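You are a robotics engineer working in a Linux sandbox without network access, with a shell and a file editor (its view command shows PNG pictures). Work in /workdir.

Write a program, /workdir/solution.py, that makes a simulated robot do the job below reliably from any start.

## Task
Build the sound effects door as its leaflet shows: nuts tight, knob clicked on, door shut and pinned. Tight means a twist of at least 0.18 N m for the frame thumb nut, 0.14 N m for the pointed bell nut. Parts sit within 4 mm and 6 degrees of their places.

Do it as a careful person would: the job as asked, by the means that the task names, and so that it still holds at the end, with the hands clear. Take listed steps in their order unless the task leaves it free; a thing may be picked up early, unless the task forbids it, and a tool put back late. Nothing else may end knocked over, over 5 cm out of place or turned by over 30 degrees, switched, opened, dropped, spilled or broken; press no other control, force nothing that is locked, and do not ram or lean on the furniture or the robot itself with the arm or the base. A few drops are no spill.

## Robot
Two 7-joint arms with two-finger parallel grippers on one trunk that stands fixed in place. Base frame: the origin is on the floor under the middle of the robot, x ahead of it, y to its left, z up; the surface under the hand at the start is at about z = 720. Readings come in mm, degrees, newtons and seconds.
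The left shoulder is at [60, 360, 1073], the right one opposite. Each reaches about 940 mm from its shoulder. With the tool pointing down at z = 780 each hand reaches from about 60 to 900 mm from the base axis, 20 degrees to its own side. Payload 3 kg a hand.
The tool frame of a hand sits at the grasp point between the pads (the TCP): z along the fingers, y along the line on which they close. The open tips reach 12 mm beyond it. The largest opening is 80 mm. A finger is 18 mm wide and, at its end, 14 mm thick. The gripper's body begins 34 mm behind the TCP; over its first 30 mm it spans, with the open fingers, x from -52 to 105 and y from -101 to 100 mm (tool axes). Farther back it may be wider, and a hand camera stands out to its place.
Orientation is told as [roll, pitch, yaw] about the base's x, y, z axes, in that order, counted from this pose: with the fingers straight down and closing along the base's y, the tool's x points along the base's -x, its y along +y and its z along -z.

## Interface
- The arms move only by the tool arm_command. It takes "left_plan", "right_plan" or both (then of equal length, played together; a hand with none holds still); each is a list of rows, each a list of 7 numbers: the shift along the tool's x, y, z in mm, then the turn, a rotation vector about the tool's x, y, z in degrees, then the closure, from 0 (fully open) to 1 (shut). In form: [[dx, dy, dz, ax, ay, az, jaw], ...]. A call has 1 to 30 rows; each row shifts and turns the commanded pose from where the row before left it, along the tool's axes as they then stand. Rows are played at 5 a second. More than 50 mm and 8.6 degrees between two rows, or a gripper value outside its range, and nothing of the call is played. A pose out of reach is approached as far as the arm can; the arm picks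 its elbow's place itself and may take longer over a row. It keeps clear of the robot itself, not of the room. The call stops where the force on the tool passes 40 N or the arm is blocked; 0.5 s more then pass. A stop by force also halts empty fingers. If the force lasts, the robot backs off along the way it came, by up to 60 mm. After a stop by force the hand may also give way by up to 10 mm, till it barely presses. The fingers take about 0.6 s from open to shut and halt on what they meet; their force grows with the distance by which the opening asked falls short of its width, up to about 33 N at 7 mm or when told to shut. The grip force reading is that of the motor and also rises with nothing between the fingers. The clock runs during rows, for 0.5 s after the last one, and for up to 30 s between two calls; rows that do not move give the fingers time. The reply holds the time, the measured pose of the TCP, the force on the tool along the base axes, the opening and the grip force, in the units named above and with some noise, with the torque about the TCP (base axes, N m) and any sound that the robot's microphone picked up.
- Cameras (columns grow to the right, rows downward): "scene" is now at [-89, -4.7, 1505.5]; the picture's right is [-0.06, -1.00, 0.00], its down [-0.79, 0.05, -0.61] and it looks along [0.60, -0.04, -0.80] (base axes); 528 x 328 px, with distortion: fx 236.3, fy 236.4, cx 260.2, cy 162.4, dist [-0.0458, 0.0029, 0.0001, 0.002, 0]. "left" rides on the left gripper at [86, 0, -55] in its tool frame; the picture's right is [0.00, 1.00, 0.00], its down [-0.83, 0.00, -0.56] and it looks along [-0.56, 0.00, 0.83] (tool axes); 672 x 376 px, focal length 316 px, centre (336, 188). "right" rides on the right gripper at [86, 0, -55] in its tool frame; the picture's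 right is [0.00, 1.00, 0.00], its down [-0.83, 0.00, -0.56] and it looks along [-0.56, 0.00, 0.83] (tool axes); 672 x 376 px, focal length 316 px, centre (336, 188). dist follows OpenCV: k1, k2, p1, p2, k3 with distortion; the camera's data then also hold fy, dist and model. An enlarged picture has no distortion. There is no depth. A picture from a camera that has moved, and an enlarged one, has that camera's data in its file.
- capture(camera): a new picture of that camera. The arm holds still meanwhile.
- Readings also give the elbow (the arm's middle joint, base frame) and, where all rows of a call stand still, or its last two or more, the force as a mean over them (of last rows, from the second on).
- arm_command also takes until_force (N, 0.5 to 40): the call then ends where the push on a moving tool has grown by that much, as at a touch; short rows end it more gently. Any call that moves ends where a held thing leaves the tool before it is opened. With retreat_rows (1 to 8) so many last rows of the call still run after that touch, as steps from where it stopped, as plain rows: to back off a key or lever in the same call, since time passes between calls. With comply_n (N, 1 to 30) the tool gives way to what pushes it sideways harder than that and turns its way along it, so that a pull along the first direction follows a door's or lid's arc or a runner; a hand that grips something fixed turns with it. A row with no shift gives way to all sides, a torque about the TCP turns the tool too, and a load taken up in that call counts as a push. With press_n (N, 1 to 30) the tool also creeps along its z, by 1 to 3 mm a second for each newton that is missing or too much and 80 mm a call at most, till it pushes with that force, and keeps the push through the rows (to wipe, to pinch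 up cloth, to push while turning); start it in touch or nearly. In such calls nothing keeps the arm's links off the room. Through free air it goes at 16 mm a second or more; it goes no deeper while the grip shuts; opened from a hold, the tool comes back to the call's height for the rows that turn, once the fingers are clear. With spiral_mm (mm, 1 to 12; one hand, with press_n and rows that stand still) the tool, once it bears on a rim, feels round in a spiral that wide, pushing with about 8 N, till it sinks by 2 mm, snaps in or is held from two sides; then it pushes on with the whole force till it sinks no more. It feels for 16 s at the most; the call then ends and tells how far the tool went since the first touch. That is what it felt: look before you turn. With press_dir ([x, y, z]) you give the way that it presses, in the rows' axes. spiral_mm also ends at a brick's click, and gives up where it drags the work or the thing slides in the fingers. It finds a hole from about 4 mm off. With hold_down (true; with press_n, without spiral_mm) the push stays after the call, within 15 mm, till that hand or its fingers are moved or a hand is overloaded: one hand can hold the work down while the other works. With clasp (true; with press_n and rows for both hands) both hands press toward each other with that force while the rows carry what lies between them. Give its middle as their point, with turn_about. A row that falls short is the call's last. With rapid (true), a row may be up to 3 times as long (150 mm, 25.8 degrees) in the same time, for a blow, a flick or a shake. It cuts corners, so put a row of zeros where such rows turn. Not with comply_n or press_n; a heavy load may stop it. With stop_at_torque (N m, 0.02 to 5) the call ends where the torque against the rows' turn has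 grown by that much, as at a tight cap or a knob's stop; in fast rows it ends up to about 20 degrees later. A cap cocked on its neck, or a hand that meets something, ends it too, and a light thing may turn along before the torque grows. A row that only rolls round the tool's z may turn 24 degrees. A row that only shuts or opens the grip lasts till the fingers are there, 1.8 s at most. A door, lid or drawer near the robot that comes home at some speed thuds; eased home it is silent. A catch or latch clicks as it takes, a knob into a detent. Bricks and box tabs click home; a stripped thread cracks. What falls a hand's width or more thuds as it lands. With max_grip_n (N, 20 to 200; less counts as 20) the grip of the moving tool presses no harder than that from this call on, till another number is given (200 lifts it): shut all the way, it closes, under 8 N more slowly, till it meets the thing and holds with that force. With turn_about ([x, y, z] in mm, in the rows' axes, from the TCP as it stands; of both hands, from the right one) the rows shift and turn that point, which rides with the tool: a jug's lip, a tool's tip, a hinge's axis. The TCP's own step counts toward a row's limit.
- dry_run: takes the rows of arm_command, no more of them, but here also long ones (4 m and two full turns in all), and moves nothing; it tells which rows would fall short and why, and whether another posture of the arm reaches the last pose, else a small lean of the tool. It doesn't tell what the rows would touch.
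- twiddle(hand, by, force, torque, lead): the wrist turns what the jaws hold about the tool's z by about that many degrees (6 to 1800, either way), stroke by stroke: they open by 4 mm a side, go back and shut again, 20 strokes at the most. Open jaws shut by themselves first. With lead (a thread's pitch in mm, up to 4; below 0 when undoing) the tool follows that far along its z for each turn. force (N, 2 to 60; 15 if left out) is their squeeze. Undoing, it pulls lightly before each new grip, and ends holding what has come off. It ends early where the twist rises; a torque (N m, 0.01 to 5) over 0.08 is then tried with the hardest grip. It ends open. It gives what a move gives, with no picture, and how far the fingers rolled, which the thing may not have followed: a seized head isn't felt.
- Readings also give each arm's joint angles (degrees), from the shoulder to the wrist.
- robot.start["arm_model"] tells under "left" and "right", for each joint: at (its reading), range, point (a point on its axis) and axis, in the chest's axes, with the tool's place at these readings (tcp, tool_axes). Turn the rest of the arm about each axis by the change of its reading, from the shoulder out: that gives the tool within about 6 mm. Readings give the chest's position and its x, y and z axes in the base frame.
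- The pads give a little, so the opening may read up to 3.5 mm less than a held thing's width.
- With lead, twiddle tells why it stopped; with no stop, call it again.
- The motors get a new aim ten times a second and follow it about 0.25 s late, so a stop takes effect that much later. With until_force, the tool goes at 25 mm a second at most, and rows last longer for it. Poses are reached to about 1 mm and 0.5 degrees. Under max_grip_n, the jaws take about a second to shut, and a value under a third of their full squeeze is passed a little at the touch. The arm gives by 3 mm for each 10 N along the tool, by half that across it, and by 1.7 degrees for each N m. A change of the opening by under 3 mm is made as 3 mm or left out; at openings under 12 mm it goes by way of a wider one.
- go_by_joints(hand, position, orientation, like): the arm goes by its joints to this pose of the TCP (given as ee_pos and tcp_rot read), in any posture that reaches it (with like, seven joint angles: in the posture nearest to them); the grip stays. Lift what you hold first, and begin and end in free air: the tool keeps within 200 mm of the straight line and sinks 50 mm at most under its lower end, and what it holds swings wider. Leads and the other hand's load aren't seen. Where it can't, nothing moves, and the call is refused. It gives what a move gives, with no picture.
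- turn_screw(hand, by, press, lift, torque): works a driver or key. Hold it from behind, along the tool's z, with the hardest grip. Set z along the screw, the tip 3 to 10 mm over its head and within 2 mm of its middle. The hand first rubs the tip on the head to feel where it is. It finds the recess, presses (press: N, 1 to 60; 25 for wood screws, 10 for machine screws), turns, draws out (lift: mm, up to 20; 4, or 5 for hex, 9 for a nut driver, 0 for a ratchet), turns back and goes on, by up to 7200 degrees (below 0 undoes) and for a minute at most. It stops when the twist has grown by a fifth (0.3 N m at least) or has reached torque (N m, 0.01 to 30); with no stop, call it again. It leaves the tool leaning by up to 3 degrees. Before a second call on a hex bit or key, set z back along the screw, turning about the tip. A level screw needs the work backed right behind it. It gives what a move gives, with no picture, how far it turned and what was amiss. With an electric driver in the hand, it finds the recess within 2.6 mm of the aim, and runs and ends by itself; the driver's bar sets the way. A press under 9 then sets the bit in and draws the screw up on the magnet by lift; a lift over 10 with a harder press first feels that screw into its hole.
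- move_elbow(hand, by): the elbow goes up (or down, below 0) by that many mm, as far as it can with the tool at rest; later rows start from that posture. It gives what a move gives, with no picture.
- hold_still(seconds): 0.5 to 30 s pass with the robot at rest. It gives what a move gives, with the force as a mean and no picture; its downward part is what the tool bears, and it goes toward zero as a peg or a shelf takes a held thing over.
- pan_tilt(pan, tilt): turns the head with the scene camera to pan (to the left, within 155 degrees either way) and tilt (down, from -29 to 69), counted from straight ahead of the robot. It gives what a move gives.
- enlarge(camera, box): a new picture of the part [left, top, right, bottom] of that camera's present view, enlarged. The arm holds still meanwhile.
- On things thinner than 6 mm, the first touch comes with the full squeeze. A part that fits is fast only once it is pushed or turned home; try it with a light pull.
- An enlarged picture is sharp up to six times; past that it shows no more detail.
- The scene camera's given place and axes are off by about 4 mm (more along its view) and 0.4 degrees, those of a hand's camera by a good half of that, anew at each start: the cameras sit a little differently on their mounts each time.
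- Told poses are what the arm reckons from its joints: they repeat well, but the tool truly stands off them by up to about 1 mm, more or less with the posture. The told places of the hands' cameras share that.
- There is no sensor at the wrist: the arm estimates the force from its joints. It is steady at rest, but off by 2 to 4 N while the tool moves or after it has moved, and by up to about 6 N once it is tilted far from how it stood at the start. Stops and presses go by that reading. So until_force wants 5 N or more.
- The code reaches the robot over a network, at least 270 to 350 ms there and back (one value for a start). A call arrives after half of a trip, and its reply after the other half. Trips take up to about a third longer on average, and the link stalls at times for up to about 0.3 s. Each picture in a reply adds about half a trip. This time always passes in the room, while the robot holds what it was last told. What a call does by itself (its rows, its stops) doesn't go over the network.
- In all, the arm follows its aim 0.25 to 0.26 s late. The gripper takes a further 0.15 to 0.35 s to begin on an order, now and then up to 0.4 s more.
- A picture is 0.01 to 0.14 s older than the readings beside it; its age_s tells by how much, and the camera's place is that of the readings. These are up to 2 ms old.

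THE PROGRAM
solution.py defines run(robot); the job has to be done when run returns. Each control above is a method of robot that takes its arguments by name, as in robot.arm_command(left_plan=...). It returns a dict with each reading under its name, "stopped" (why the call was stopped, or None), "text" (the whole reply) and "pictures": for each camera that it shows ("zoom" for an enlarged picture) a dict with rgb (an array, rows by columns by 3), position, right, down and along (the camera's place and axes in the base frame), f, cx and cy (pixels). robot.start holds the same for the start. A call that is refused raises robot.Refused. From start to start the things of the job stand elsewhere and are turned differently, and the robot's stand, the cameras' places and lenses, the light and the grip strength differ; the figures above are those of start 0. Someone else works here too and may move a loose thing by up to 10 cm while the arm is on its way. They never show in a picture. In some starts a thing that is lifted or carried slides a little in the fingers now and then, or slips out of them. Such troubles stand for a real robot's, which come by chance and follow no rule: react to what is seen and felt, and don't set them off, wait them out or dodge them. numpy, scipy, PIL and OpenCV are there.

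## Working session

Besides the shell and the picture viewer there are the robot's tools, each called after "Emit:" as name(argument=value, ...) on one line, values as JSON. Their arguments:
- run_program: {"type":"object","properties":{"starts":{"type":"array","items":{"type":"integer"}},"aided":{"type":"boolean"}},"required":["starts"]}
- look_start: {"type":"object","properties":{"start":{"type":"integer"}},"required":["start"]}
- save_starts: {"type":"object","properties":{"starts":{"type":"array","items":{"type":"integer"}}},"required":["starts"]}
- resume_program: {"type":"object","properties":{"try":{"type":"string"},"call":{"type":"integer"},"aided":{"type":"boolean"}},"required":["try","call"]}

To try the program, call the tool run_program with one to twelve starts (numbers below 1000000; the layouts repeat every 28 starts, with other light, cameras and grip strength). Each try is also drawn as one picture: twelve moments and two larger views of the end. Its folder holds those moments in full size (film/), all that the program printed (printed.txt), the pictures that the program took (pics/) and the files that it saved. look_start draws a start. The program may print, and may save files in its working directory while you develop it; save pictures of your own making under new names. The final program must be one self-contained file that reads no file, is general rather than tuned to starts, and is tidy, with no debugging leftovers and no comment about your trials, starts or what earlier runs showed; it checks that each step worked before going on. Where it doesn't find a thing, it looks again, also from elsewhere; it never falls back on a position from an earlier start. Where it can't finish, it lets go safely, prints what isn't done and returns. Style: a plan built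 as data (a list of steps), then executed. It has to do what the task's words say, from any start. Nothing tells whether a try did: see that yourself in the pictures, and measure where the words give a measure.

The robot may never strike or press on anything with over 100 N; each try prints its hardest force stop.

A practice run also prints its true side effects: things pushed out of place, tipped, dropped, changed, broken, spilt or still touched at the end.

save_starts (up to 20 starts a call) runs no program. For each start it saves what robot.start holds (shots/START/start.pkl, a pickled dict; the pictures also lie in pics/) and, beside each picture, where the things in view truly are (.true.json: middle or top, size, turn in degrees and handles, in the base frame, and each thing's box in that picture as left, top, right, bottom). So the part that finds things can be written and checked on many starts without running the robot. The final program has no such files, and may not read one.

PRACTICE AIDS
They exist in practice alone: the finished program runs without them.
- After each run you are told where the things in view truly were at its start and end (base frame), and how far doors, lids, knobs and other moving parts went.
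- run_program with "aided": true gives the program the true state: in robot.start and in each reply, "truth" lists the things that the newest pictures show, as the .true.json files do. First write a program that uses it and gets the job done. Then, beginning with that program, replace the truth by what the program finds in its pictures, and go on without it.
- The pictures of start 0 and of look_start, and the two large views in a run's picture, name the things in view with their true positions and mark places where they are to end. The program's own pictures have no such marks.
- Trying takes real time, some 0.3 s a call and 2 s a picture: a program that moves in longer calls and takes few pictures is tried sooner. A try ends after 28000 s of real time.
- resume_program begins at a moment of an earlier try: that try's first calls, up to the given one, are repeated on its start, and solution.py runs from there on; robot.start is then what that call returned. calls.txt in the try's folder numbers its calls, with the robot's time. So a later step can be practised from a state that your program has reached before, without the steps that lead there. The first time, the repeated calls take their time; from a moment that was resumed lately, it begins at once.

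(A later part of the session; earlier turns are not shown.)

```bash
cd /workdir && cat src/40_picture.py src/45_fit.py src/47_find.py
```

```text
# ---------------------------------------------------------------- pictures

OVERVIEW_FOCUS = 1000.0


def told_pose(data):
    axes = Rotation.from_matrix(np.array([data["right"], data["down"], data["along"]]).T)
    return frame(axes.as_matrix(), data["position"])


def stitched(tiles):
    """The data of one picture that is pieced together from overlapping enlargements, each with its own exposure."""
    whole, centre = np.zeros((900, 1500, 3), np.float32), np.array([750, 570])
    for tile in tiles:
        scale = OVERVIEW_FOCUS / tile["f"]
        warp = np.c_[np.eye(2) * scale, centre - 0.5 - np.array([tile["cx"] - 0.5, tile["cy"] - 0.5]) * scale]
        piece = cv2.warpAffine(tile["rgb"], warp, (1500, 900), flags=cv2.INTER_CUBIC) + np.float32(0.1)
        inside = cv2.warpAffine(np.ones(tile["rgb"].shape[:2], np.uint8), warp, (1500, 900))
        inside = cv2.erode(inside, np.ones((7, 7))) > 0
        shared = inside & (whole[..., 1] > 0)
        gain = np.median(whole[shared] / np.maximum(piece[shared], 1)) if shared.any() else 1
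        whole[inside & ~shared] = piece[inside & ~shared] * gain
    return {"rgb": np.clip(whole, 0, 255), "f": OVERVIEW_FOCUS, "cx": centre[0], "cy": centre[1]}


class Picture:
    """A picture without distortion.

    Its camera sits at lens on a carrier (a tool, or the head) that stood at stance;
    blockers are the solids of the robot at that moment.
    """

    def __init__(self, data, camera, stance, lens, blockers):
        self.camera, self.stance, self.lens, self.blockers = camera, stance, lens, blockers
        self.rgb, self.eye = data["rgb"], stance @ lens
        self.f, self.centre = data["f"], np.array([data["cx"], data["cy"]]) - 0.5
        self.size = np.array(self.rgb.shape[1::-1])
        self._smooth = {}

    def project(self, points):
        return self.pixels(apply(inv(self.eye), points))

    def pixels(self, local):
        return local[..., :2] / np.maximum(local[..., 2:], 1.0) * self.f + self.centre

    def shows(self, pixels, border=0):
        return np.all((pixels >= border) & (pixels <= self.size - 1 - border), axis=-1)

    def smooth(self, sigma):
        if sigma not in self._smooth:
            lifted = np.sqrt(self.rgb.astype(np.float32) + 12) * 22
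            self._smooth[sigma] = cv2.GaussianBlur(lifted, (0, 0), sigma)
        return self._smooth[sigma]

    def edges_near(self, pixels, normals, reach):
        """Offsets and strengths of the strongest colour steps along each normal."""
        step = max(0.5, reach / 16)
        image = self.smooth(0.7 if step < 1 else 1.4)
        offsets = np.arange(-reach - 2 * step, reach + 2.1 * step, step)
        tangents = normals[:, ::-1] * (1, -1)
        profile = 0
        for slide in (-1.5, 0, 1.5):
            at = (pixels + slide * tangents)[:, None] + offsets[None, :, None] * normals[:, None]
            profile = profile + cv2.remap(image, at.astype(np.float32), None, cv2.INTER_CUBIC,
                                          borderMode=cv2.BORDER_REPLICATE) / 3
        slope = np.linalg.norm(profile[:, 2:] - profile[:, :-2], axis=2) / (2 * min(step, 1.0))
        before, middle, after = slope[:, :-2], slope[:, 1:-1], slope[:, 2:]
        strength = np.where((middle >= before) & (middle > after), middle, 0)
        between = 0.5 * (after - before) / np.maximum(2 * middle - before - after, 1e-6)
        best = np.argsort(-strength, axis=1)[:, :4]
        found = offsets[2:-2] + step * np.clip(between, -0.5, 0.5)
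        return np.take_along_axis(found, best, 1), np.take_along_axis(strength, best, 1)


# ---------------------------------------------------------------- fitting shapes to pictures


class Unknown:
    """A pose to be refined: a guess, its spread (mm, degrees, own axes) and where else the refining may begin."""

    def __init__(self, guess, spread, begin=None):
        self.guess, self.pose = guess, guess if begin is None else begin
        self.stiffness = np.diag(1 / np.square(np.maximum(spread, 1e-3)))


def chain_pose(chain):
    """The product of a list of poses and unknown poses."""
    pose = np.eye(4)
    for link in chain:
        pose = pose @ getattr(link, "pose", link)
    return pose


def chain_slopes(chain, points, directions):
    """How far each unknown's twist moves the points along the directions."""
    pose = np.eye(4)
    for link in chain:
        pose = pose @ getattr(link, "pose", link)
        if isinstance(link, Unknown):
            arm, along = apply(inv(pose), points), directions @ pose[:3, :3]
            yield link, np.c_[along, np.radians(np.cross(arm, along))]


class Match:
    """The visible edges of one shape in one picture, and the colour steps found near them."""

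    def __init__(self, picture, eye_chain, shape, chain, solids, reach_mm):
        self.picture, self.eye_chain, self.chain = picture, eye_chain, chain
        eye, pose = chain_pose(eye_chain), chain_pose(chain)
        points, tangents, weights = shape.contour(apply(inv(pose), eye[:3, 3]))
        local = apply(inv(eye) @ pose, points)
        keep = np.flatnonzero((local[:, 2] > 20) & picture.shows(picture.pixels(local), 5))
        self.mm = np.median(local[keep, 2]) / picture.f if len(keep) else 1.0
        stride = max(1, int(3 * self.mm / Shape.PITCH), len(keep) // 700)
        keep = keep[::stride]
        keep = keep[~hidden(apply(pose, points[keep]), eye[:3, 3], solids)]
        self.points, self.weights, self.runs = points[keep], weights[keep], np.abs(tangents[keep]).argmax(axis=1)
        if len(keep):
            self.origins = picture.pixels(local[keep])
            ahead = picture.pixels(apply(inv(eye) @ pose, self.points + 0.1 * tangents[keep]))
            self.normals = unit(ahead - self.origins)[:, ::-1] * (1, -1)
            self.reach = float(np.clip(reach_mm / self.mm, 2.5, 48))
            self.offsets, strengths = picture.edges_near(self.origins, self.normals, self.reach)
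            self.trust = strengths ** 2 / (strengths ** 2 + 25) * (strengths > 2.5)
            self.trust *= np.sqrt(strengths / np.maximum(strengths[:, :1], 1e-6))

    def misses(self):
        """How far (pixels) each found step lies from where its edge is now expected."""
        local = apply(inv(chain_pose(self.eye_chain)) @ chain_pose(self.chain), self.points)
        moved = dot(self.picture.pixels(local) - self.origins, self.normals)
        return self.offsets - moved[:, None], local

    def equations(self, narrowing):
        misses, local = self.misses()
        width = max(self.reach * narrowing, 0.8, 0.12 / self.mm)
        fits = self.trust / (1 + (misses / width) ** 2) ** 2
        pick = np.argmax(fits, axis=1)[:, None]
        miss, weight = np.take_along_axis(misses, pick, 1)[:, 0], np.take_along_axis(fits, pick, 1)[:, 0]
        eye, pose = chain_pose(self.eye_chain), chain_pose(self.chain)
        per_mm = np.c_[self.normals, -dot(self.normals, local[:, :2]) / local[:, 2]] * self.picture.f / local[:, 2:]
        points, directions = apply(pose, self.points), per_mm @ eye[:3, :3].T
        slopes = [*chain_slopes(self.chain, points, directions),
                  *chain_slopes(self.eye_chain, points, -directions)]
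        noise = 0.4 + 0.15 / self.mm
        return slopes, miss, weight * self.weights * min(1.0, 150 / len(miss)) / noise ** 2

    def biases(self):
        """The errors (pixels) that all samples share: small shifts of the outline, and its swelling."""
        outward = self.origins - self.origins.mean(axis=0)
        swell = dot(outward, self.normals) / max(np.sqrt(dot(outward, outward).mean()), 1.0)
        return np.c_[0.08 * self.normals, 0.25 * swell] / self.mm

    def agreement(self):
        """For the edges along each of the shape's axes, the weight of those found where expected, and of all."""
        close = np.abs(self.misses()[0]) < max(1.0, 0.35 / self.mm)
        found = np.any(close & (self.trust > 0.3), axis=1)
        return np.array([np.bincount(self.runs, weights, 3) for weights in (self.weights * found, self.weights)])


def share_found(matches):
    """The share of a shape's edges that were found; many edges that run one way don't outweigh the others."""
    found, expected = sum((match.agreement() for match in matches), np.zeros((2, 3)))
    fair = 1 / np.maximum(expected, 25)
    return found @ fair / max(expected @ fair, 0.4)


def fit(views, items, blockers=(), reaches=(5, 2.5, 1.2, 0.8)):
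    """Refines all unknown poses so that the shapes' edges lie on the pictures' edges.

    views holds (picture, chain of its camera, solids that hide things in it alone, own items),
    items holds (shape, chain). Returns for each item the share of its edges that were found.
    """
    chains = [v[1] for v in views] + [c for v in views for _, c in v[3]] + [c for _, c in items]
    unknowns = list({id(u): u for chain in chains for u in chain if isinstance(u, Unknown)}.values())
    column = {id(u): slice(6 * i, 6 * i + 6) for i, u in enumerate(unknowns)}
    for reach in reaches:
        solids = list(blockers) + [s for shape, chain in items for s in shape.placed(chain_pose(chain))]
        matches = [(i, Match(picture, eye_chain, shape, chain, solids + extra, reach))
                   for picture, eye_chain, extra, own in views
                   for i, (shape, chain) in enumerate(list(items) + list(own))]
        matches = [(i, match) for i, match in matches if len(match.points)]
        for narrowing in (0.8, 0.5, 0.35, 0.25, 0.2, 0.2):
            normal, pull = np.zeros((6 * len(unknowns),) * 2), np.zeros(6 * len(unknowns))
            for u in unknowns:
                normal[column[id(u)], column[id(u)]] = u.stiffness
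                pull[column[id(u)]] = -u.stiffness @ twist(inv(u.guess) @ u.pose)
            for _, match in matches:
                slopes, miss, weight = match.equations(narrowing)
                rows = np.zeros((len(miss), len(pull)))
                for u, slope in slopes:
                    rows[:, column[id(u)]] += slope
                biases = match.biases()
                shared = biases.T * weight
                weighted = rows.T * weight - (shared @ rows).T @ np.linalg.solve(np.eye(3) + shared @ biases, shared)
                normal += weighted @ rows
                pull += weighted @ miss
            step = np.linalg.solve(normal, pull)
            for u in unknowns:
                u.pose = u.pose @ from_twist(step[column[id(u)]])
    return [share_found([match for j, match in matches if j == i]) for i in range(len(items))]



# ---------------------------------------------------------------- finding things by colour and outline

NOT_FOUND = (0.0, None, None)
ANY = (-999, 999)
TEAK, BEECH = (ANY, (0, 59), (0.2, 9)), (ANY, (55, 86), (0.22, 9))
PAINTS = {  # ranges of lightness, hue and saturation, all counted from the table's own colour
    "table": ((-0.7, 0.3), ANY, (-1, 0.045)),
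    "plain": ((-0.8, 9), ANY, (-1, 0.22)),
    "leaflet": ((0.1, 9), ANY, (0.03, 0.2)),
    "plinth": TEAK, "door rest": TEAK, "pin block": TEAK,
    "hinge post": BEECH, "latch post": BEECH, "lintel": BEECH,
    "door": ((-9, -0.2), (68, 175), (0.18, 9)),
    "bell nut": (ANY, (68, 90), (0.5, 9)),
    "pin": (ANY, (-15, 25), (0.4, 9)),
    "thumb nut": ((-9, -0.4), ANY, (-1, 0.2)),
    "knob": ((-0.15, 9), (0, 110), (0.045, 0.32)),
    "dome": ((-0.8, 9), (0, 110), (0.03, 0.2)),
}


def ground(middle, radius, spacing):
    """Points of the table's plane within a circle."""
    ticks = np.arange(-radius, radius + 1, spacing)
    x, y = (axis.ravel() for axis in np.meshgrid(ticks, ticks))
    return np.c_[x + middle[0], y + middle[1], 0 * x + TABLE_Z][np.hypot(x, y) <= radius]


class Search:
    """Looks for things that rest on the table in one picture, whose middle shows mostly the table."""

    def __init__(self, picture):
        self.picture, self.maps = picture, {}
        self.middle = picture.eye[:3, 3] + picture.eye[:3, 2] * (TABLE_Z - picture.eye[2, 3]) / picture.eye[2, 2]
        bare = ground(self.middle, 220, 6)
        logs = np.log(cv2.GaussianBlur(picture.rgb.astype(np.float32), (0, 0), 1.2) + 6)
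        tints = np.dstack([logs.mean(axis=2), logs[..., 0] - logs[..., 1], logs[..., 1] - logs[..., 2]])
        bare = bare[~hidden(bare, picture.eye[:3, 3], picture.blockers)]
        samples = np.array([self.read(tint, bare, np.nan) for tint in tints.transpose(2, 0, 1)]).T
        samples = np.vstack([samples[np.isfinite(samples[:, 0])], [[4.8, 0.03, 0.05]] * 20])
        for _ in range(2):
            off_colour = np.hypot(*(samples - np.median(samples, axis=0)).T[1:])
            samples = samples[np.argsort(off_colour)[:len(samples) * 2 // 3]]
        light, red, yellow = (tints - np.median(samples, axis=0)).transpose(2, 0, 1)
        self.measures = light, np.degrees(np.arctan2(yellow, red)), np.hypot(red, yellow)

    def read(self, image, points, beyond):
        """The image's values where the points show."""
        return self.lookup(image, apply(inv(self.picture.eye), points), beyond)

    def lookup(self, image, local, beyond):
        pixels = np.where(local[..., 2:] > 20, self.picture.pixels(local), -1).astype(np.float32)
        rows = np.resize(pixels, (pixels.size // 2048 + 1, 1024, 2))
        values = cv2.remap(image.astype(np.float32, copy=False), rows, None, cv2.INTER_NEAREST, borderValue=beyond)
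        return values.ravel()[:pixels.size // 2].reshape(pixels.shape[:-1])

    def painted(self, kind):
        """For each pixel, from 0 to 1, how well it matches the paint of this kind of thing."""
        if kind not in self.maps:
            margins = [np.minimum(measure - low, high - measure) / softness
                       for measure, (low, high), softness in zip(self.measures, PAINTS[kind], (0.2, 6, 0.03))]
            self.maps[kind] = np.clip(np.min(margins, axis=0) + 0.5, 0, 1).astype(np.float32)
            if kind == "knob":  # its neck is of brass
                self.maps[kind] = np.maximum(self.maps[kind], 0.7 * self.painted("bell nut"))
        return self.maps[kind]

    def edge_distances(self):
        """For each of eight directions, how far every pixel is from an edge that runs about that way."""
        slopes = [cv2.Sobel(self.picture.smooth(1.0), cv2.CV_32F, *order) for order in ((1, 0), (0, 1))]
        strongest = np.hypot(*slopes).argmax(axis=2)[..., None]
        across, down = (np.take_along_axis(slope, strongest, 2)[..., 0] for slope in slopes)
        edges, bins = cv2.Canny(np.int16(across), np.int16(down), 16, 34, L2gradient=True) > 0, np.arctan2(down, across) * 8 / np.pi
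        return [cv2.distanceTransform(np.uint8(~(edges & (np.abs((bins - k + 4) % 8 - 4) < 0.9))), cv2.DIST_L2, 3)
                for k in range(8)]

    def colour_scores(self, stencil, kind, places, yaw):
        """How well a thing at each place would cover its paint, with the bare table round it."""
        to_eye, paint = inv(self.picture.eye), self.painted(kind)
        local = np.float32(apply(to_eye, places))[:, None]
        inside, around = (local + np.float32(points @ (to_eye @ turn(Z, yaw))[:3, :3].T) for points in stencil)
        return (self.lookup(paint, inside, 0.4).mean(axis=1)
                + 0.3 * self.lookup(self.painted("table") - paint, around, 0).mean(axis=1))

    def paint_scores(self, thing, poses, solids):
        """How well a thing would cover its paint in each of many like poses."""
        eye = self.picture.eye
        seen = ~hidden(apply(poses[0], thing.body), eye[:3, 3], solids + self.picture.blockers)
        paint = self.lookup(self.painted(thing.kind), apply_each(inv(eye) @ poses, thing.body[seen]), np.nan)
        return np.nansum(paint, axis=1) / np.maximum(np.isfinite(paint).sum(axis=1), len(seen) / 3)

    def outline_scores(self, thing, poses, tolerance, solids):
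        """How near to the picture's edges a thing's edges would lie in each of many poses like the first."""
        eye, pose = self.picture.eye, poses[0]
        points, tangents, _ = thing.shape.contour(apply(inv(pose), eye[:3, 3]))
        few = np.arange(0, len(points), len(points) // 160 + 1)
        few = few[~hidden(apply(pose, points[few]), eye[:3, 3], thing.shape.placed(pose) + solids)]
        run = np.subtract(*(self.picture.project(apply(pose, ends[few])) for ends in (points + tangents, points)))
        bins = np.rint(np.arctan2(run[:, 0], -run[:, 1]) * 8 / np.pi) % 8
        local, reach = apply_each(inv(eye) @ poses, points[few]), tolerance * self.picture.f
        misses = [self.lookup(self.edge_distances[k], local[:, bins == k], np.nan) * local[:, bins == k, 2] / reach
                  for k in range(8)]
        return np.nan_to_num(np.maximum(1 - np.hstack(misses), 0), nan=0.4).sum(axis=1) / max(len(few), 30)

    def guesses(self, thing, rest, area, solids):
        """The likeliest spots of a thing, first by its paint and then by its outline, and how coarse they are."""
        stencil, eye = (apply(rest, thing.body), thing.surround(rest)), self.picture.eye[:3, 3]
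        size = np.linalg.norm(stencil[1], axis=1).max()
        spacing = float(np.clip(size / 9, 3, 14))
        yaws, places = thing.yaws(rest, 4 if size > 200 else 6 if size > 60 else 10), area(spacing)
        centres = places + stencil[0][:, 2].mean() * Z
        to_paint = cv2.distanceTransform(np.uint8(self.painted(thing.kind) < 0.7), cv2.DIST_L2, 3)
        near = self.read(to_paint, centres, 0) * np.linalg.norm(centres - eye, axis=1) / self.picture.f < size / 2
        near &= self.picture.shows(self.picture.project(centres))
        places = places[near][~hidden(centres[near], eye, solids + self.picture.blockers)]
        scores, spots = np.array([self.colour_scores(stencil, thing.kind, places, yaw) for yaw in yaws]), []
        least, moves = max(0.45, scores.max(initial=0) - 0.35), ground((0, 0), 3.5 * spacing, spacing / 2) - TABLE_Z * Z
        moves = moves[np.argsort(np.linalg.norm(moves, axis=1))]
        for _ in range(14):
            if scores.max(initial=0) <= least:
                break
            place = places[scores.max(axis=0).argmax()]
            close = np.linalg.norm(places - place, axis=1) < 3.2 * spacing
            by_yaw, cases = scores[:, close].max(axis=1), []
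            for yaw in yaws[by_yaw > by_yaw.max() - 0.25]:
                around = frame(np.tile(turn(Z, yaw)[:3, :3], (len(moves), 1, 1)), place + moves)
                both = (self.colour_scores(stencil, thing.kind, place + moves, yaw) / 2
                        + self.outline_scores(thing, around @ rest, spacing * 0.8, solids))
                cases.append((both.max(), around[both.argmax()]))
            spots += best_first(cases)[:3]
            scores[:, close] = 0
        return [spot for _, spot in best_first(spots)[:7]], spacing

    def judge(self, thing, rest, spot, spacing, solids, lean):
        """From 0 to 1 how well the picture bears a guess out, and the pose that it refines to."""
        chain = [Unknown(spot, (spacing, spacing, 1.5 + lean, 0.1 + lean, 0.1 + lean, 8)), rest]
        view = (self.picture, [self.picture.eye], self.picture.blockers, [])
        reaches = np.maximum(np.multiply((0.6, 0.3, 0.15, 0), spacing), 1.2)
        share, = fit([view], [(thing.shape, chain)], solids, reaches)
        pose = chain_pose(chain)
        return share * min(1.0, 0.25 + self.paint_scores(thing, pose[None], solids)[0]), pose

    def find(self, thing, rests, middle, radius, others, table, lean):
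        """The score, pose and rest for each place within a circle at which the thing seems to be, the best first.

        It may be off its rest by about lean (mm and degrees). What lies right against the leaflet
        counts for less: it may be one of the leaflet's drawings.
        """
        solids, found = [solid for other in others for solid in other.solids()], [NOT_FOUND]
        in_the_way = [other for other in others if other.firm or not lean]
        points = np.vstack([other.points() for other in in_the_way] + [[0, 0, 1e4]])
        printed = cKDTree(np.vstack([other.points()[:, :2] for other in others if other.kind == "leaflet"] + [[0, 0]]))

        def area(floor, spacing):
            places = ground(middle, radius, spacing)
            places = places[table.margin(places) > -30]
            if floor > TABLE_Z + 20:
                places = places[near_to(points[np.abs(points[:, 2] - floor) < 30], places, thing.size / 2)]
            return places[~near_to(points[points[:, 2] > floor + 5], places, 8)]

        for rest in rests:
            floor = TABLE_Z + apply(rest, thing.skin)[:, 2].min()
            spots, spacing = self.guesses(thing, rest, functools.partial(area, floor), solids)
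            for spot in spots:
                score, pose = self.judge(thing, rest, spot, spacing, solids, lean)
                if not overlaps(thing, pose, in_the_way, 3 + lean):
                    by_leaflet = printed.query(apply(pose, thing.skin[::3])[:, :2])[0].min() < 12
                    found.append((score * (0.75 if by_leaflet else 1), pose, rest))
        return best_first(found)


def best_first(cases):
    return sorted(cases, key=lambda case: -case[0])


def near_to(points, places, distance):
    """Which places lie within a distance of any of the points, seen from above."""
    return cKDTree(points[:, :2]).query(places[:, :2], distance_upper_bound=distance)[0] < distance


def overlaps(thing, pose, others, depth):
    """Whether a thing at a pose would stick so deep in one of the others."""
    points = apply(pose, thing.skin[::3])
    return any(distance_to(apply(inv(at), points), *solid).min() < -depth for other in others for at, *solid in other.solids())


def climb(thing, pose, searches, solids):
    """Moves a guess, free in all ways, to where several pictures bear it out best."""
    scatter = np.diag(np.square([6 + thing.size / 16] * 3 + [12] * 3))
    for tolerance in np.geomspace(4 + thing.size / 20, 1.5, 10):
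        steps = np.vstack([np.zeros(6), CHANCE.multivariate_normal(np.zeros(6), scatter, 500)])
        middle = pose @ shift(thing.centre)
        poses = middle @ from_twist(steps) @ shift(-thing.centre)
        scores = sum(search.outline_scores(thing, poses, tolerance, solids) + search.paint_scores(thing, poses, solids)
                     for search in searches)
        best = steps[np.argsort(-scores)[:20]]
        pose, scatter = middle @ from_twist(best.mean(axis=0)) @ shift(-thing.centre), np.cov(best.T) + scatter / 6
    return pose


class Table:
    """How far the table reaches, and what stands on it that is no part of the job."""

    CELL, CORNER, CELLS = 4.0, np.array([100.0, -1100.0]), (350, 550)

    def __init__(self, search):
        self.clutter = np.zeros((0, 3))
        x, y = np.indices(self.CELLS) * self.CELL + self.CORNER[:, None, None]
        self.grid = np.dstack([x, y, 0 * x + TABLE_Z])
        grey = cv2.morphologyEx(np.uint8(search.read(search.painted("table"), self.grid, 0) > 0.5),
                                cv2.MORPH_OPEN, np.ones((4, 4)))
        _, labels, stats, _ = cv2.connectedComponentsWithStats(grey, connectivity=4)
        largest = np.uint8(labels == 1 + np.argmax(stats[1:, cv2.CC_STAT_AREA], keepdims=True))
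        top = cv2.fillConvexPoly(0 * grey, cv2.convexHull(cv2.findNonZero(largest)), 1)
        self.margins = self.CELL * (cv2.distanceTransform(top, cv2.DIST_L2, 3) - cv2.distanceTransform(1 - top, cv2.DIST_L2, 3))

    def margin(self, points):
        """How far inside the table's edge the points lie."""
        cells = np.clip(np.rint((points[..., :2] - self.CORNER) / self.CELL), 0, np.subtract(self.CELLS, 1)).astype(int)
        return self.margins[cells[..., 0], cells[..., 1]]

    def note_clutter(self, search, solids):
        """Whatever is coloured or dark beside the known solids counts as a heap, the wider the higher."""
        picture = search.picture
        taken = (search.read(search.painted("plain"), self.grid, 1) < 0.5) & (self.margins > 25)
        taken[taken] = ~hidden(self.grid[taken], picture.eye[:3, 3], solids + picture.blockers, 12)
        taken = cv2.morphologyEx(np.uint8(taken), cv2.MORPH_CLOSE, np.ones((4, 4)))
        heights = 8 + 1.5 * self.CELL * cv2.distanceTransform(taken, cv2.DIST_L2, 3)
        self.clutter = (self.grid + np.minimum(heights, 60)[..., None] * Z)[taken > 0][::2]

    def clear_round(self, points):
        self.clutter = self.clutter[~near_to(points, self.clutter, 20)]
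```

```bash
cd /workdir && cat src/50_kinematics.py src/55_grips.py
```

```text
# ---------------------------------------------------------------- the arms' build

LINKS = [turn(X, tilt) @ shift(out, 0, up) for out, up, tilt in (
    (0, 0, 0), (0, 0, -90), (0, 316, 90), (82.5, 0, 90), (-82.5, 384, -90), (0, 0, 90), (88, 0, 90))]
FLANGE_TO_TOOL = shift(0, 0, 207) @ turn(Z, 180)
EASY_POSTURE = np.array([0.0, 0, 0, -110, 0, 130, 0])
LENS = shift(85.63, 0, -54.55) @ turn(Y, -34.1) @ turn(Z, 90)
HAND_VIEW = np.array([1.0, 0.56])
PAD_MIDDLE = 3.5
MOST_STRAIN = 4.0
BERTH = 15.0


def slab(low, high, at=np.eye(4)):
    return Shape().box(low, high, at=at, edges=False).solids[0]


def rod(a, b, radius):
    a, b = np.array(a, float), np.array(b, float)
    return shift((a + b) / 2) @ align(Z, b - a), np.array([radius, radius, np.linalg.norm(b - a) / 2]), True


def arm_solids(mirror):
    """The solids of the right arm, or of its mirror image, each with the link that carries it."""
    return [
        (2, rod((0, 0, -316), (0, 0, 0), 65)),
        (3, rod((0, 0, -80), (0, 0, 80), 70)),
        (4, rod((0, 0, -384), (0, 0, -200), 60)),
        (4, slab((-52, -69, -230), (52, 69, 0), shift(0, 59 * mirror, 0))),
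        (4, rod((0, -10 * mirror, 0), (0, 128 * mirror, 0), 53)),
        (5, rod((0, 0, -48 * mirror), (0, 0, 20 * mirror), 50)),
        (5, slab((0, -48, -42), (88, 50, 42))),
        (6, rod((0, 0, -85), (0, 0, 30), 46)),
    ]


PALM_SOLIDS = [
    slab((-21, -103, -100), (21, 103, -34)),
    slab((-32, -32, -102), (32, 32, -85)),
    slab((-53, -18, -82), (-28, 18, -44)),
    slab((-14, -16, -15), (14, 16, 15), shift(94, 0, -66) @ turn(Y, -34)),
    rod((30, 0, -92), (90, 0, -66), 8),
    slab((-32, -92, -152), (32, 92, -100)),
    rod((0, 0, -200), (0, 0, -108), 46),
]
FINGER_SOLIDS = [
    slab((-8.8, 0, -5.5), (8.8, 14.5, 12)),
    slab((-9.6, 8, -16), (9.6, 21, -5.5)),
    slab((-10.5, 13, -34), (10.5, 26, -16)),
]
FINGER_EDGES = [
    ((-8.75, 1.5, -5.65), (-8.75, 7, -5.65)), ((8.75, 1.5, -5.55), (8.75, 8, -5.55)),
    ((8.75, 9.8, -5), (8.75, 9.8, 9)), ((8.75, 14.7, -5), (8.75, 14.6, 9)), ((6.5, 2, 11.6), (6.5, 13, 11.6)),
    ((8.75, 16.05, -6), (10.5, 24.35, -21)), ((-8.75, 7.95, -6), (-10.5, 17.1, -21)),
]


def open_fingers():
    """The edges of the wide open fingers that the hand's own camera sees."""
    shape, facing = Shape(), unit(X - Z)
    for ends, side in itertools.product(FINGER_EDGES, (1, -1)):
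        shape.line(*(np.add(ends, 40 * Y) * (1, side, 1)), facing, facing)
    return shape


def hand_solids(tools, openings):
    """The solids of a hand, each with its poses for many tool poses."""
    spread = np.tile(np.eye(4), (len(tools), 1, 1))
    spread[:, 1, 3] = np.divide(openings, 2)
    fingers = [tools @ side @ spread for side in (np.eye(4), turn(Z, 180))]
    return carry(tools, PALM_SOLIDS) + [solid for finger in fingers for solid in carry(finger, FINGER_SOLIDS)]


@functools.cache
def shut_fingers():
    """Points on the shut fingers, in the tool's frame."""
    return skin(single(hand_solids(np.eye(4)[None], 0))[len(PALM_SOLIDS):], 3.0)


def carry(poses, solids):
    return [(poses @ at, half, is_round) for at, half, is_round in solids]


def single(solids):
    """Solids that were given with many poses, in the first of these."""
    return [(poses[0], half, is_round) for poses, half, is_round in solids]


def every(solids):
    return [(pose, half, is_round) for poses, half, is_round in solids for pose in poses]


class Kinematics:
    """One arm's joints. Angles are counted alike for both arms, whose readings mirror each other."""

    def __init__(self, side, start):
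        model = start["arm_model"][side]
        mirror = 1 if side == "right" else -1
        self.signs, self.zeros = np.array([mirror, 1, mirror, -1, mirror, -1, mirror]), 180.0 * np.eye(7)[5]
        self.links = arm_solids(mirror)
        self.shoulder = np.add(start["chest position"], model["point"][0])
        self.low, self.high = np.sort(self.from_reading(np.array(model["range"]).T), axis=0)

    def from_reading(self, angles):
        return self.signs * np.asarray(angles) + self.zeros

    def to_reading(self, joints):
        return (joints - self.zeros) * self.signs

    def frames(self, joints):
        """The poses of the seven links and of the tool, for many postures at once."""
        angles = np.radians(joints)
        spins = np.zeros(angles.shape + (4, 4)) + np.eye(4)
        spins[..., 0, 0] = spins[..., 1, 1] = np.cos(angles)
        spins[..., 1, 0], spins[..., 0, 1] = np.sin(angles), -np.sin(angles)
        poses = [shift(self.shoulder)]
        for i, link in enumerate(LINKS):
            poses.append(poses[-1] @ link @ spins[..., i, :, :])
        return np.stack(poses[1:] + [poses[-1] @ FLANGE_TO_TOOL], axis=-3)

    def tool(self, joints):
        return self.frames(joints)[..., 7, :, :]

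    def link_solids(self, joints):
        frames = self.frames(np.atleast_2d(joints))
        return [(frames[:, link] @ at, half, is_round) for link, (at, half, is_round) in self.links]

    def solve(self, goals, joints, rounds=12, ease=0.0):
        """Postures near the given ones that reach the goals, and which of them do."""
        joints = np.array(joints, float)
        for done in range(rounds + 1):
            frames = self.frames(joints)
            tool, axes = frames[:, 7], frames[:, :7, :3, 2]
            spin = Rotation.from_matrix(goals[:, :3, :3] @ tool[:, :3, :3].transpose(0, 2, 1))
            miss = np.c_[(goals[:, :3, 3] - tool[:, :3, 3]) / 300, spin.as_rotvec()]
            if done == rounds:
                return joints, np.linalg.norm(miss, axis=1) < 0.003
            slopes = np.concatenate([np.cross(axes, tool[:, None, :3, 3] - frames[:, :7, :3, 3]) / 300, axes], axis=2)
            inverse = slopes @ np.linalg.inv(slopes.transpose(0, 2, 1) @ slopes + 5e-4 * np.eye(6))
            wish = np.radians(self.relief(joints)) * ease * (done < rounds - 6)
            step = wish + (inverse @ (miss - dot(slopes.transpose(0, 2, 1), wish[:, None]))[..., None])[..., 0]
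            step *= np.minimum(1, 0.4 / np.maximum(np.abs(step).max(axis=1, keepdims=True), 1e-9))
            joints = np.clip(joints + np.degrees(step), self.low + 2, self.high - 2)

    def relief(self, joints):
        """The change of each joint that would ease the posture."""
        pushed = np.maximum(self.low + 30 - joints, 0) - np.maximum(joints - self.high + 30, 0)
        return (EASY_POSTURE - joints) * np.array([0.2, 0.1, 0.6, 0, 0.25, 0, 0]) + pushed

    def strain(self, joints):
        """Near 0 for an easy posture; above 1 close to a joint's end or to full stretch."""
        room = np.minimum(joints - self.low, self.high - joints)
        room[..., 3] = np.minimum(room[..., 3], -joints[..., 3] - 27)
        cramped = (np.maximum(30 - room, 0) / 20) ** 3
        twisted = (joints - EASY_POSTURE) / np.array([200, 200, 100, 1e4, 220, 300, 500])
        return cramped.sum(axis=-1) + (twisted ** 2).sum(axis=-1)

    def postures(self, goals):
        """For each goal a few postures that reach it, with their strains (infinite for a miss)."""
        spins = (-150, -50, 50, 150)
        seeds = np.tile(EASY_POSTURE, (len(goals), len(spins), 1))
        seeds[..., 0] = azimuth((goals[:, :3, 3] - 200 * goals[:, :3, 2] - self.shoulder).T)[:, None]
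        seeds[..., 6] = np.clip(spins, self.low[6] + 10, self.high[6] - 10)
        joints, reached = self.solve(np.repeat(goals, len(spins), axis=0), seeds.reshape(-1, 7), 36, 0.5)
        strain = np.where(reached, self.strain(joints), np.inf)
        return joints.reshape(seeds.shape), strain.reshape(seeds.shape[:2])


def height_over_table(solids):
    """The height of the lowest point of solids, each given with many poses, for each of these poses."""
    heights = []
    for poses, half, is_round in solids:
        up = np.abs(poses[:, 2, :3])
        below = np.hypot(up[:, 0], up[:, 1]) * half[0] + up[:, 2] * half[2] if is_round else up @ half
        heights.append(poses[:, 2, 3] - below - TABLE_Z)
    return np.min(heights, axis=0)


class Room:
    """What an arm must keep clear of: the table and points on all things."""

    def __init__(self, points):
        self.points, self.tree = points, cKDTree(points)

    def clearance(self, solids, enough=30.0, table=True):
        """The least distance from solids, each given with many poses, for each of these poses."""
        least = np.minimum(height_over_table(solids) if table else np.inf, np.full(len(solids[0][0]), float(enough)))
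        for poses, half, is_round in solids:
            span = np.linalg.norm(half[1:] if is_round else half)
            nearest = self.tree.query(poses[:, :3, 3], distance_upper_bound=span + enough)[0]
            for i in np.flatnonzero((nearest - span < least) & (least > -5)):
                near = self.points[self.tree.query_ball_point(poses[i, :3, 3], span + max(least[i], 0) + 1e-3)]
                local = (near - poses[i, :3, 3]) @ poses[i, :3, :3]
                least[i] = distance_to(local, half, is_round).min(initial=least[i])
        return least



# ---------------------------------------------------------------- ways to hold a part

NUT_LEAN = 6


class Grip:
    """A pose of the tool in a part's frame, with the openings on the part and clear of it."""

    def __init__(self, tool, width, cost):
        self.tool, self.width, self.opening, self.cost = tool, width, width + 9, cost
        self.tilt = angle_between(tool[:3, 2], -Z)
        self.fits = True    # whether the part may be fitted in this grip


def holds(point, closing, width, tilts, cost=0.0, untilted=-Z):
    """Pads round a point and closing along a line, with the tool tilted about that line (0 is from the top)."""
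    found = []
    for tilt, side in itertools.product(tilts, (1, -1)):
        along, across = apply(turn(closing, tilt), untilted), side * closing
        pads = frame(np.array([np.cross(across, along), across, along]).T, point)
        found.append(Grip(pads @ shift(0, 0, -PAD_MIDDLE), width, cost))
    return found


def tip_drop(tilt):
    """How far the fingertips' lowest corner lies under the middle of the pads."""
    return 8.5 * abs(np.cos(np.radians(tilt))) + 8.75 * abs(np.sin(np.radians(tilt)))


def upright_holds(width, tips, tilts=(0, 14, 25, 35, 45, 53)):
    """Holds on a round part that keep the fingertips so high over its foot; the last ones reach a little farther."""
    cases = [(0, tilt, tilt / 200) for tilt in tilts] + [(6.5, 45, 1.2)]
    return [grip for back, tilt, cost in cases for grip in holds((back, 0, tips + tip_drop(tilt)), Y, width, [tilt], cost)]


def nut_holds(width, tips):
    """A nut can still be turned by a tool that leans a little, if no upright one reaches it."""
    return upright_holds(width, tips) + holds((0, 0, tips + tip_drop(NUT_LEAN)), Y, width, [NUT_LEAN], 2.5)


def post_holds(x, y, width, middle):
    return (holds((x, y, 151), X, width, range(-120, 121, 15))
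            + holds((x, y, middle), X, width, (70, 90, 110), 0.1)
            + holds((0, -1, -17), X, 20, (90, 105, 120, 135), 0.4))


def pin_holds():
    found = holds((0, 0, 42), Y, 13.7, (0, 10, 20), 0.1)
    for tilt in (40, 50, 65, 90, 115, 130):
        found += holds((tip_drop(90 - tilt) - 4.8, 0, 35), Y, 13.7, [tilt])
    for tilt in (65, 90, 115):
        found += holds((tip_drop(90 - tilt) - 4.8, 0, 14), Y, 5.9, [tilt], 0.3)
    for tilt in (0, 20, -20, 40, -40):
        found += holds((tip_drop(tilt) - 4.8, 0, PIN_LENGTH / 2), Z, PIN_LENGTH, [tilt], 0.8, -X)
    return found


HOLDS = {
    "hinge post": post_holds(0, -1, 28, 75),
    "latch post": post_holds(-4.55, 1, 37, 45),
    "door": holds((0, 0, 146), Y, 12, (0, 15, 30, -15, -30)),
    "lintel": [grip for x in (36, -36, 52, -52, 87, -87) for tilt in (0, 20, -20)
               for grip in holds((x, 0, 3 + tip_drop(tilt)), Y, 28, [tilt], abs(x) / 300 + abs(tilt) / 200)],
    "thumb nut": nut_holds(25.5, 3.5),
    "bell nut": nut_holds(21.5, 3.0),
    "dome": upright_holds(50, 2.0),
    "knob": upright_holds(27, 9.0),
    "pin": pin_holds(),
}


PINCHES = {  # where else a part can be pinched: the point, the line of closing and the width
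    "hinge post": [((0, 0, z), line, width) for z in (151, 75) for line, width in ((Y, 28), (unit(X - Y), 38.6))],
    "latch post": [(point, line, width) for z in (151, 45)
                   for point, line, width in (((-4.55, 1, z), X, 37), ((0, 0, z), Y, 28))],
    "door": [(KNUCKLE + (-1.5, 0, 5.5 + low), Z, 11) for low in (0, HINGE_SPACING)] + [(HASP_EYE - 3.5 * Z, Z, 7)],
    "lintel": [((x, 0, 9), line, width) for x in (36, -36, 87, -87) for line, width in ((Y, 28), (Z, LINTEL_HEIGHT))],
    "thumb nut": [((0, 0, 9.6), Y, 25.5), ((0, 0, 7.5), Z, 15)],
    "bell nut": [((0, 0, 8), Y, 21.5), ((0, 0, 11.75), Z, 23.5)],
    "dome": [((0, 0, 4), Y, 50)],
    "knob": [((0, 0, 18), Y, 27), ((0, 0, 13.25), Z, 26.5)],
    "pin": [((0, 0, 33), Y, 13.7)],
}


def fallen_holds(kind):
    """Holds from above for each way in which a part can come to lie, with the fingertips clear of the table."""
    found = []
    for rest, (point, line, width) in itertools.product(RESTS[kind], PINCHES[kind]):
        slope = abs(rest[2, :3] @ line)
        if slope < 0.4 and rest is not LAID_OUT[kind]:
            up = unit(np.cross(np.cross(line, rest[2, :3]), line))
            depth = apply(rest, point)[2] - 2.5 - slope * (width / 2 + 19)
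            for tilt in (0, 22, -22, 45, -45):
                found += holds(point + max(tip_drop(tilt) - depth, -2) * up, line, width, [tilt], 1 + abs(tilt) / 200, -up)
    if kind == "door":
        found += holds((0, 0, 11), Y, 12, (180, 150, 210), 1) + holds((-42, 0, 70), Y, 12, (-90, -120, -60), 1)
    for grip in found:
        grip.fits = False
    return found


def hands_of(grips, spin=np.eye(4), back=0.0, closed=False):
    tools = spin @ np.array([grip.tool for grip in grips]) @ shift(0, 0, -back)
    return hand_solids(tools, [grip.width if closed else grip.opening for grip in grips])


@functools.cache
def grips_for(kind):
    """All grips on a kind of part in which only the pads touch it."""
    grips = HOLDS[kind] + fallen_holds(kind)
    clear = Room(skin(SHAPES[kind].solids, 2.5)).clearance(hands_of(grips), table=False)
    return [grip for grip, room in zip(grips, clear) if room > 2.5]


@functools.cache
def partners(kind, first):
    """The grips in which a second hand can take a part from the first, with the part's spin between them."""
    stages = (40, False), (0, False), (0, True)
    room = Room(skin([solid for stage in stages for solid in single(hands_of([first], np.eye(4), *stage))], 4.0))
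    found = {}
    for spin in [turn(Z, angle) for angle in ((180, 90, 0) if kind in ROUND else (0,))]:
        clear = np.array([room.clearance(hands_of(grips_for(kind), spin, *stage), 8, False) for stage in stages]).T
        found |= {grip: spin for grip, free in zip(grips_for(kind), clear) if np.all(free > (4, 3.5, 1.9))}
    return found
```

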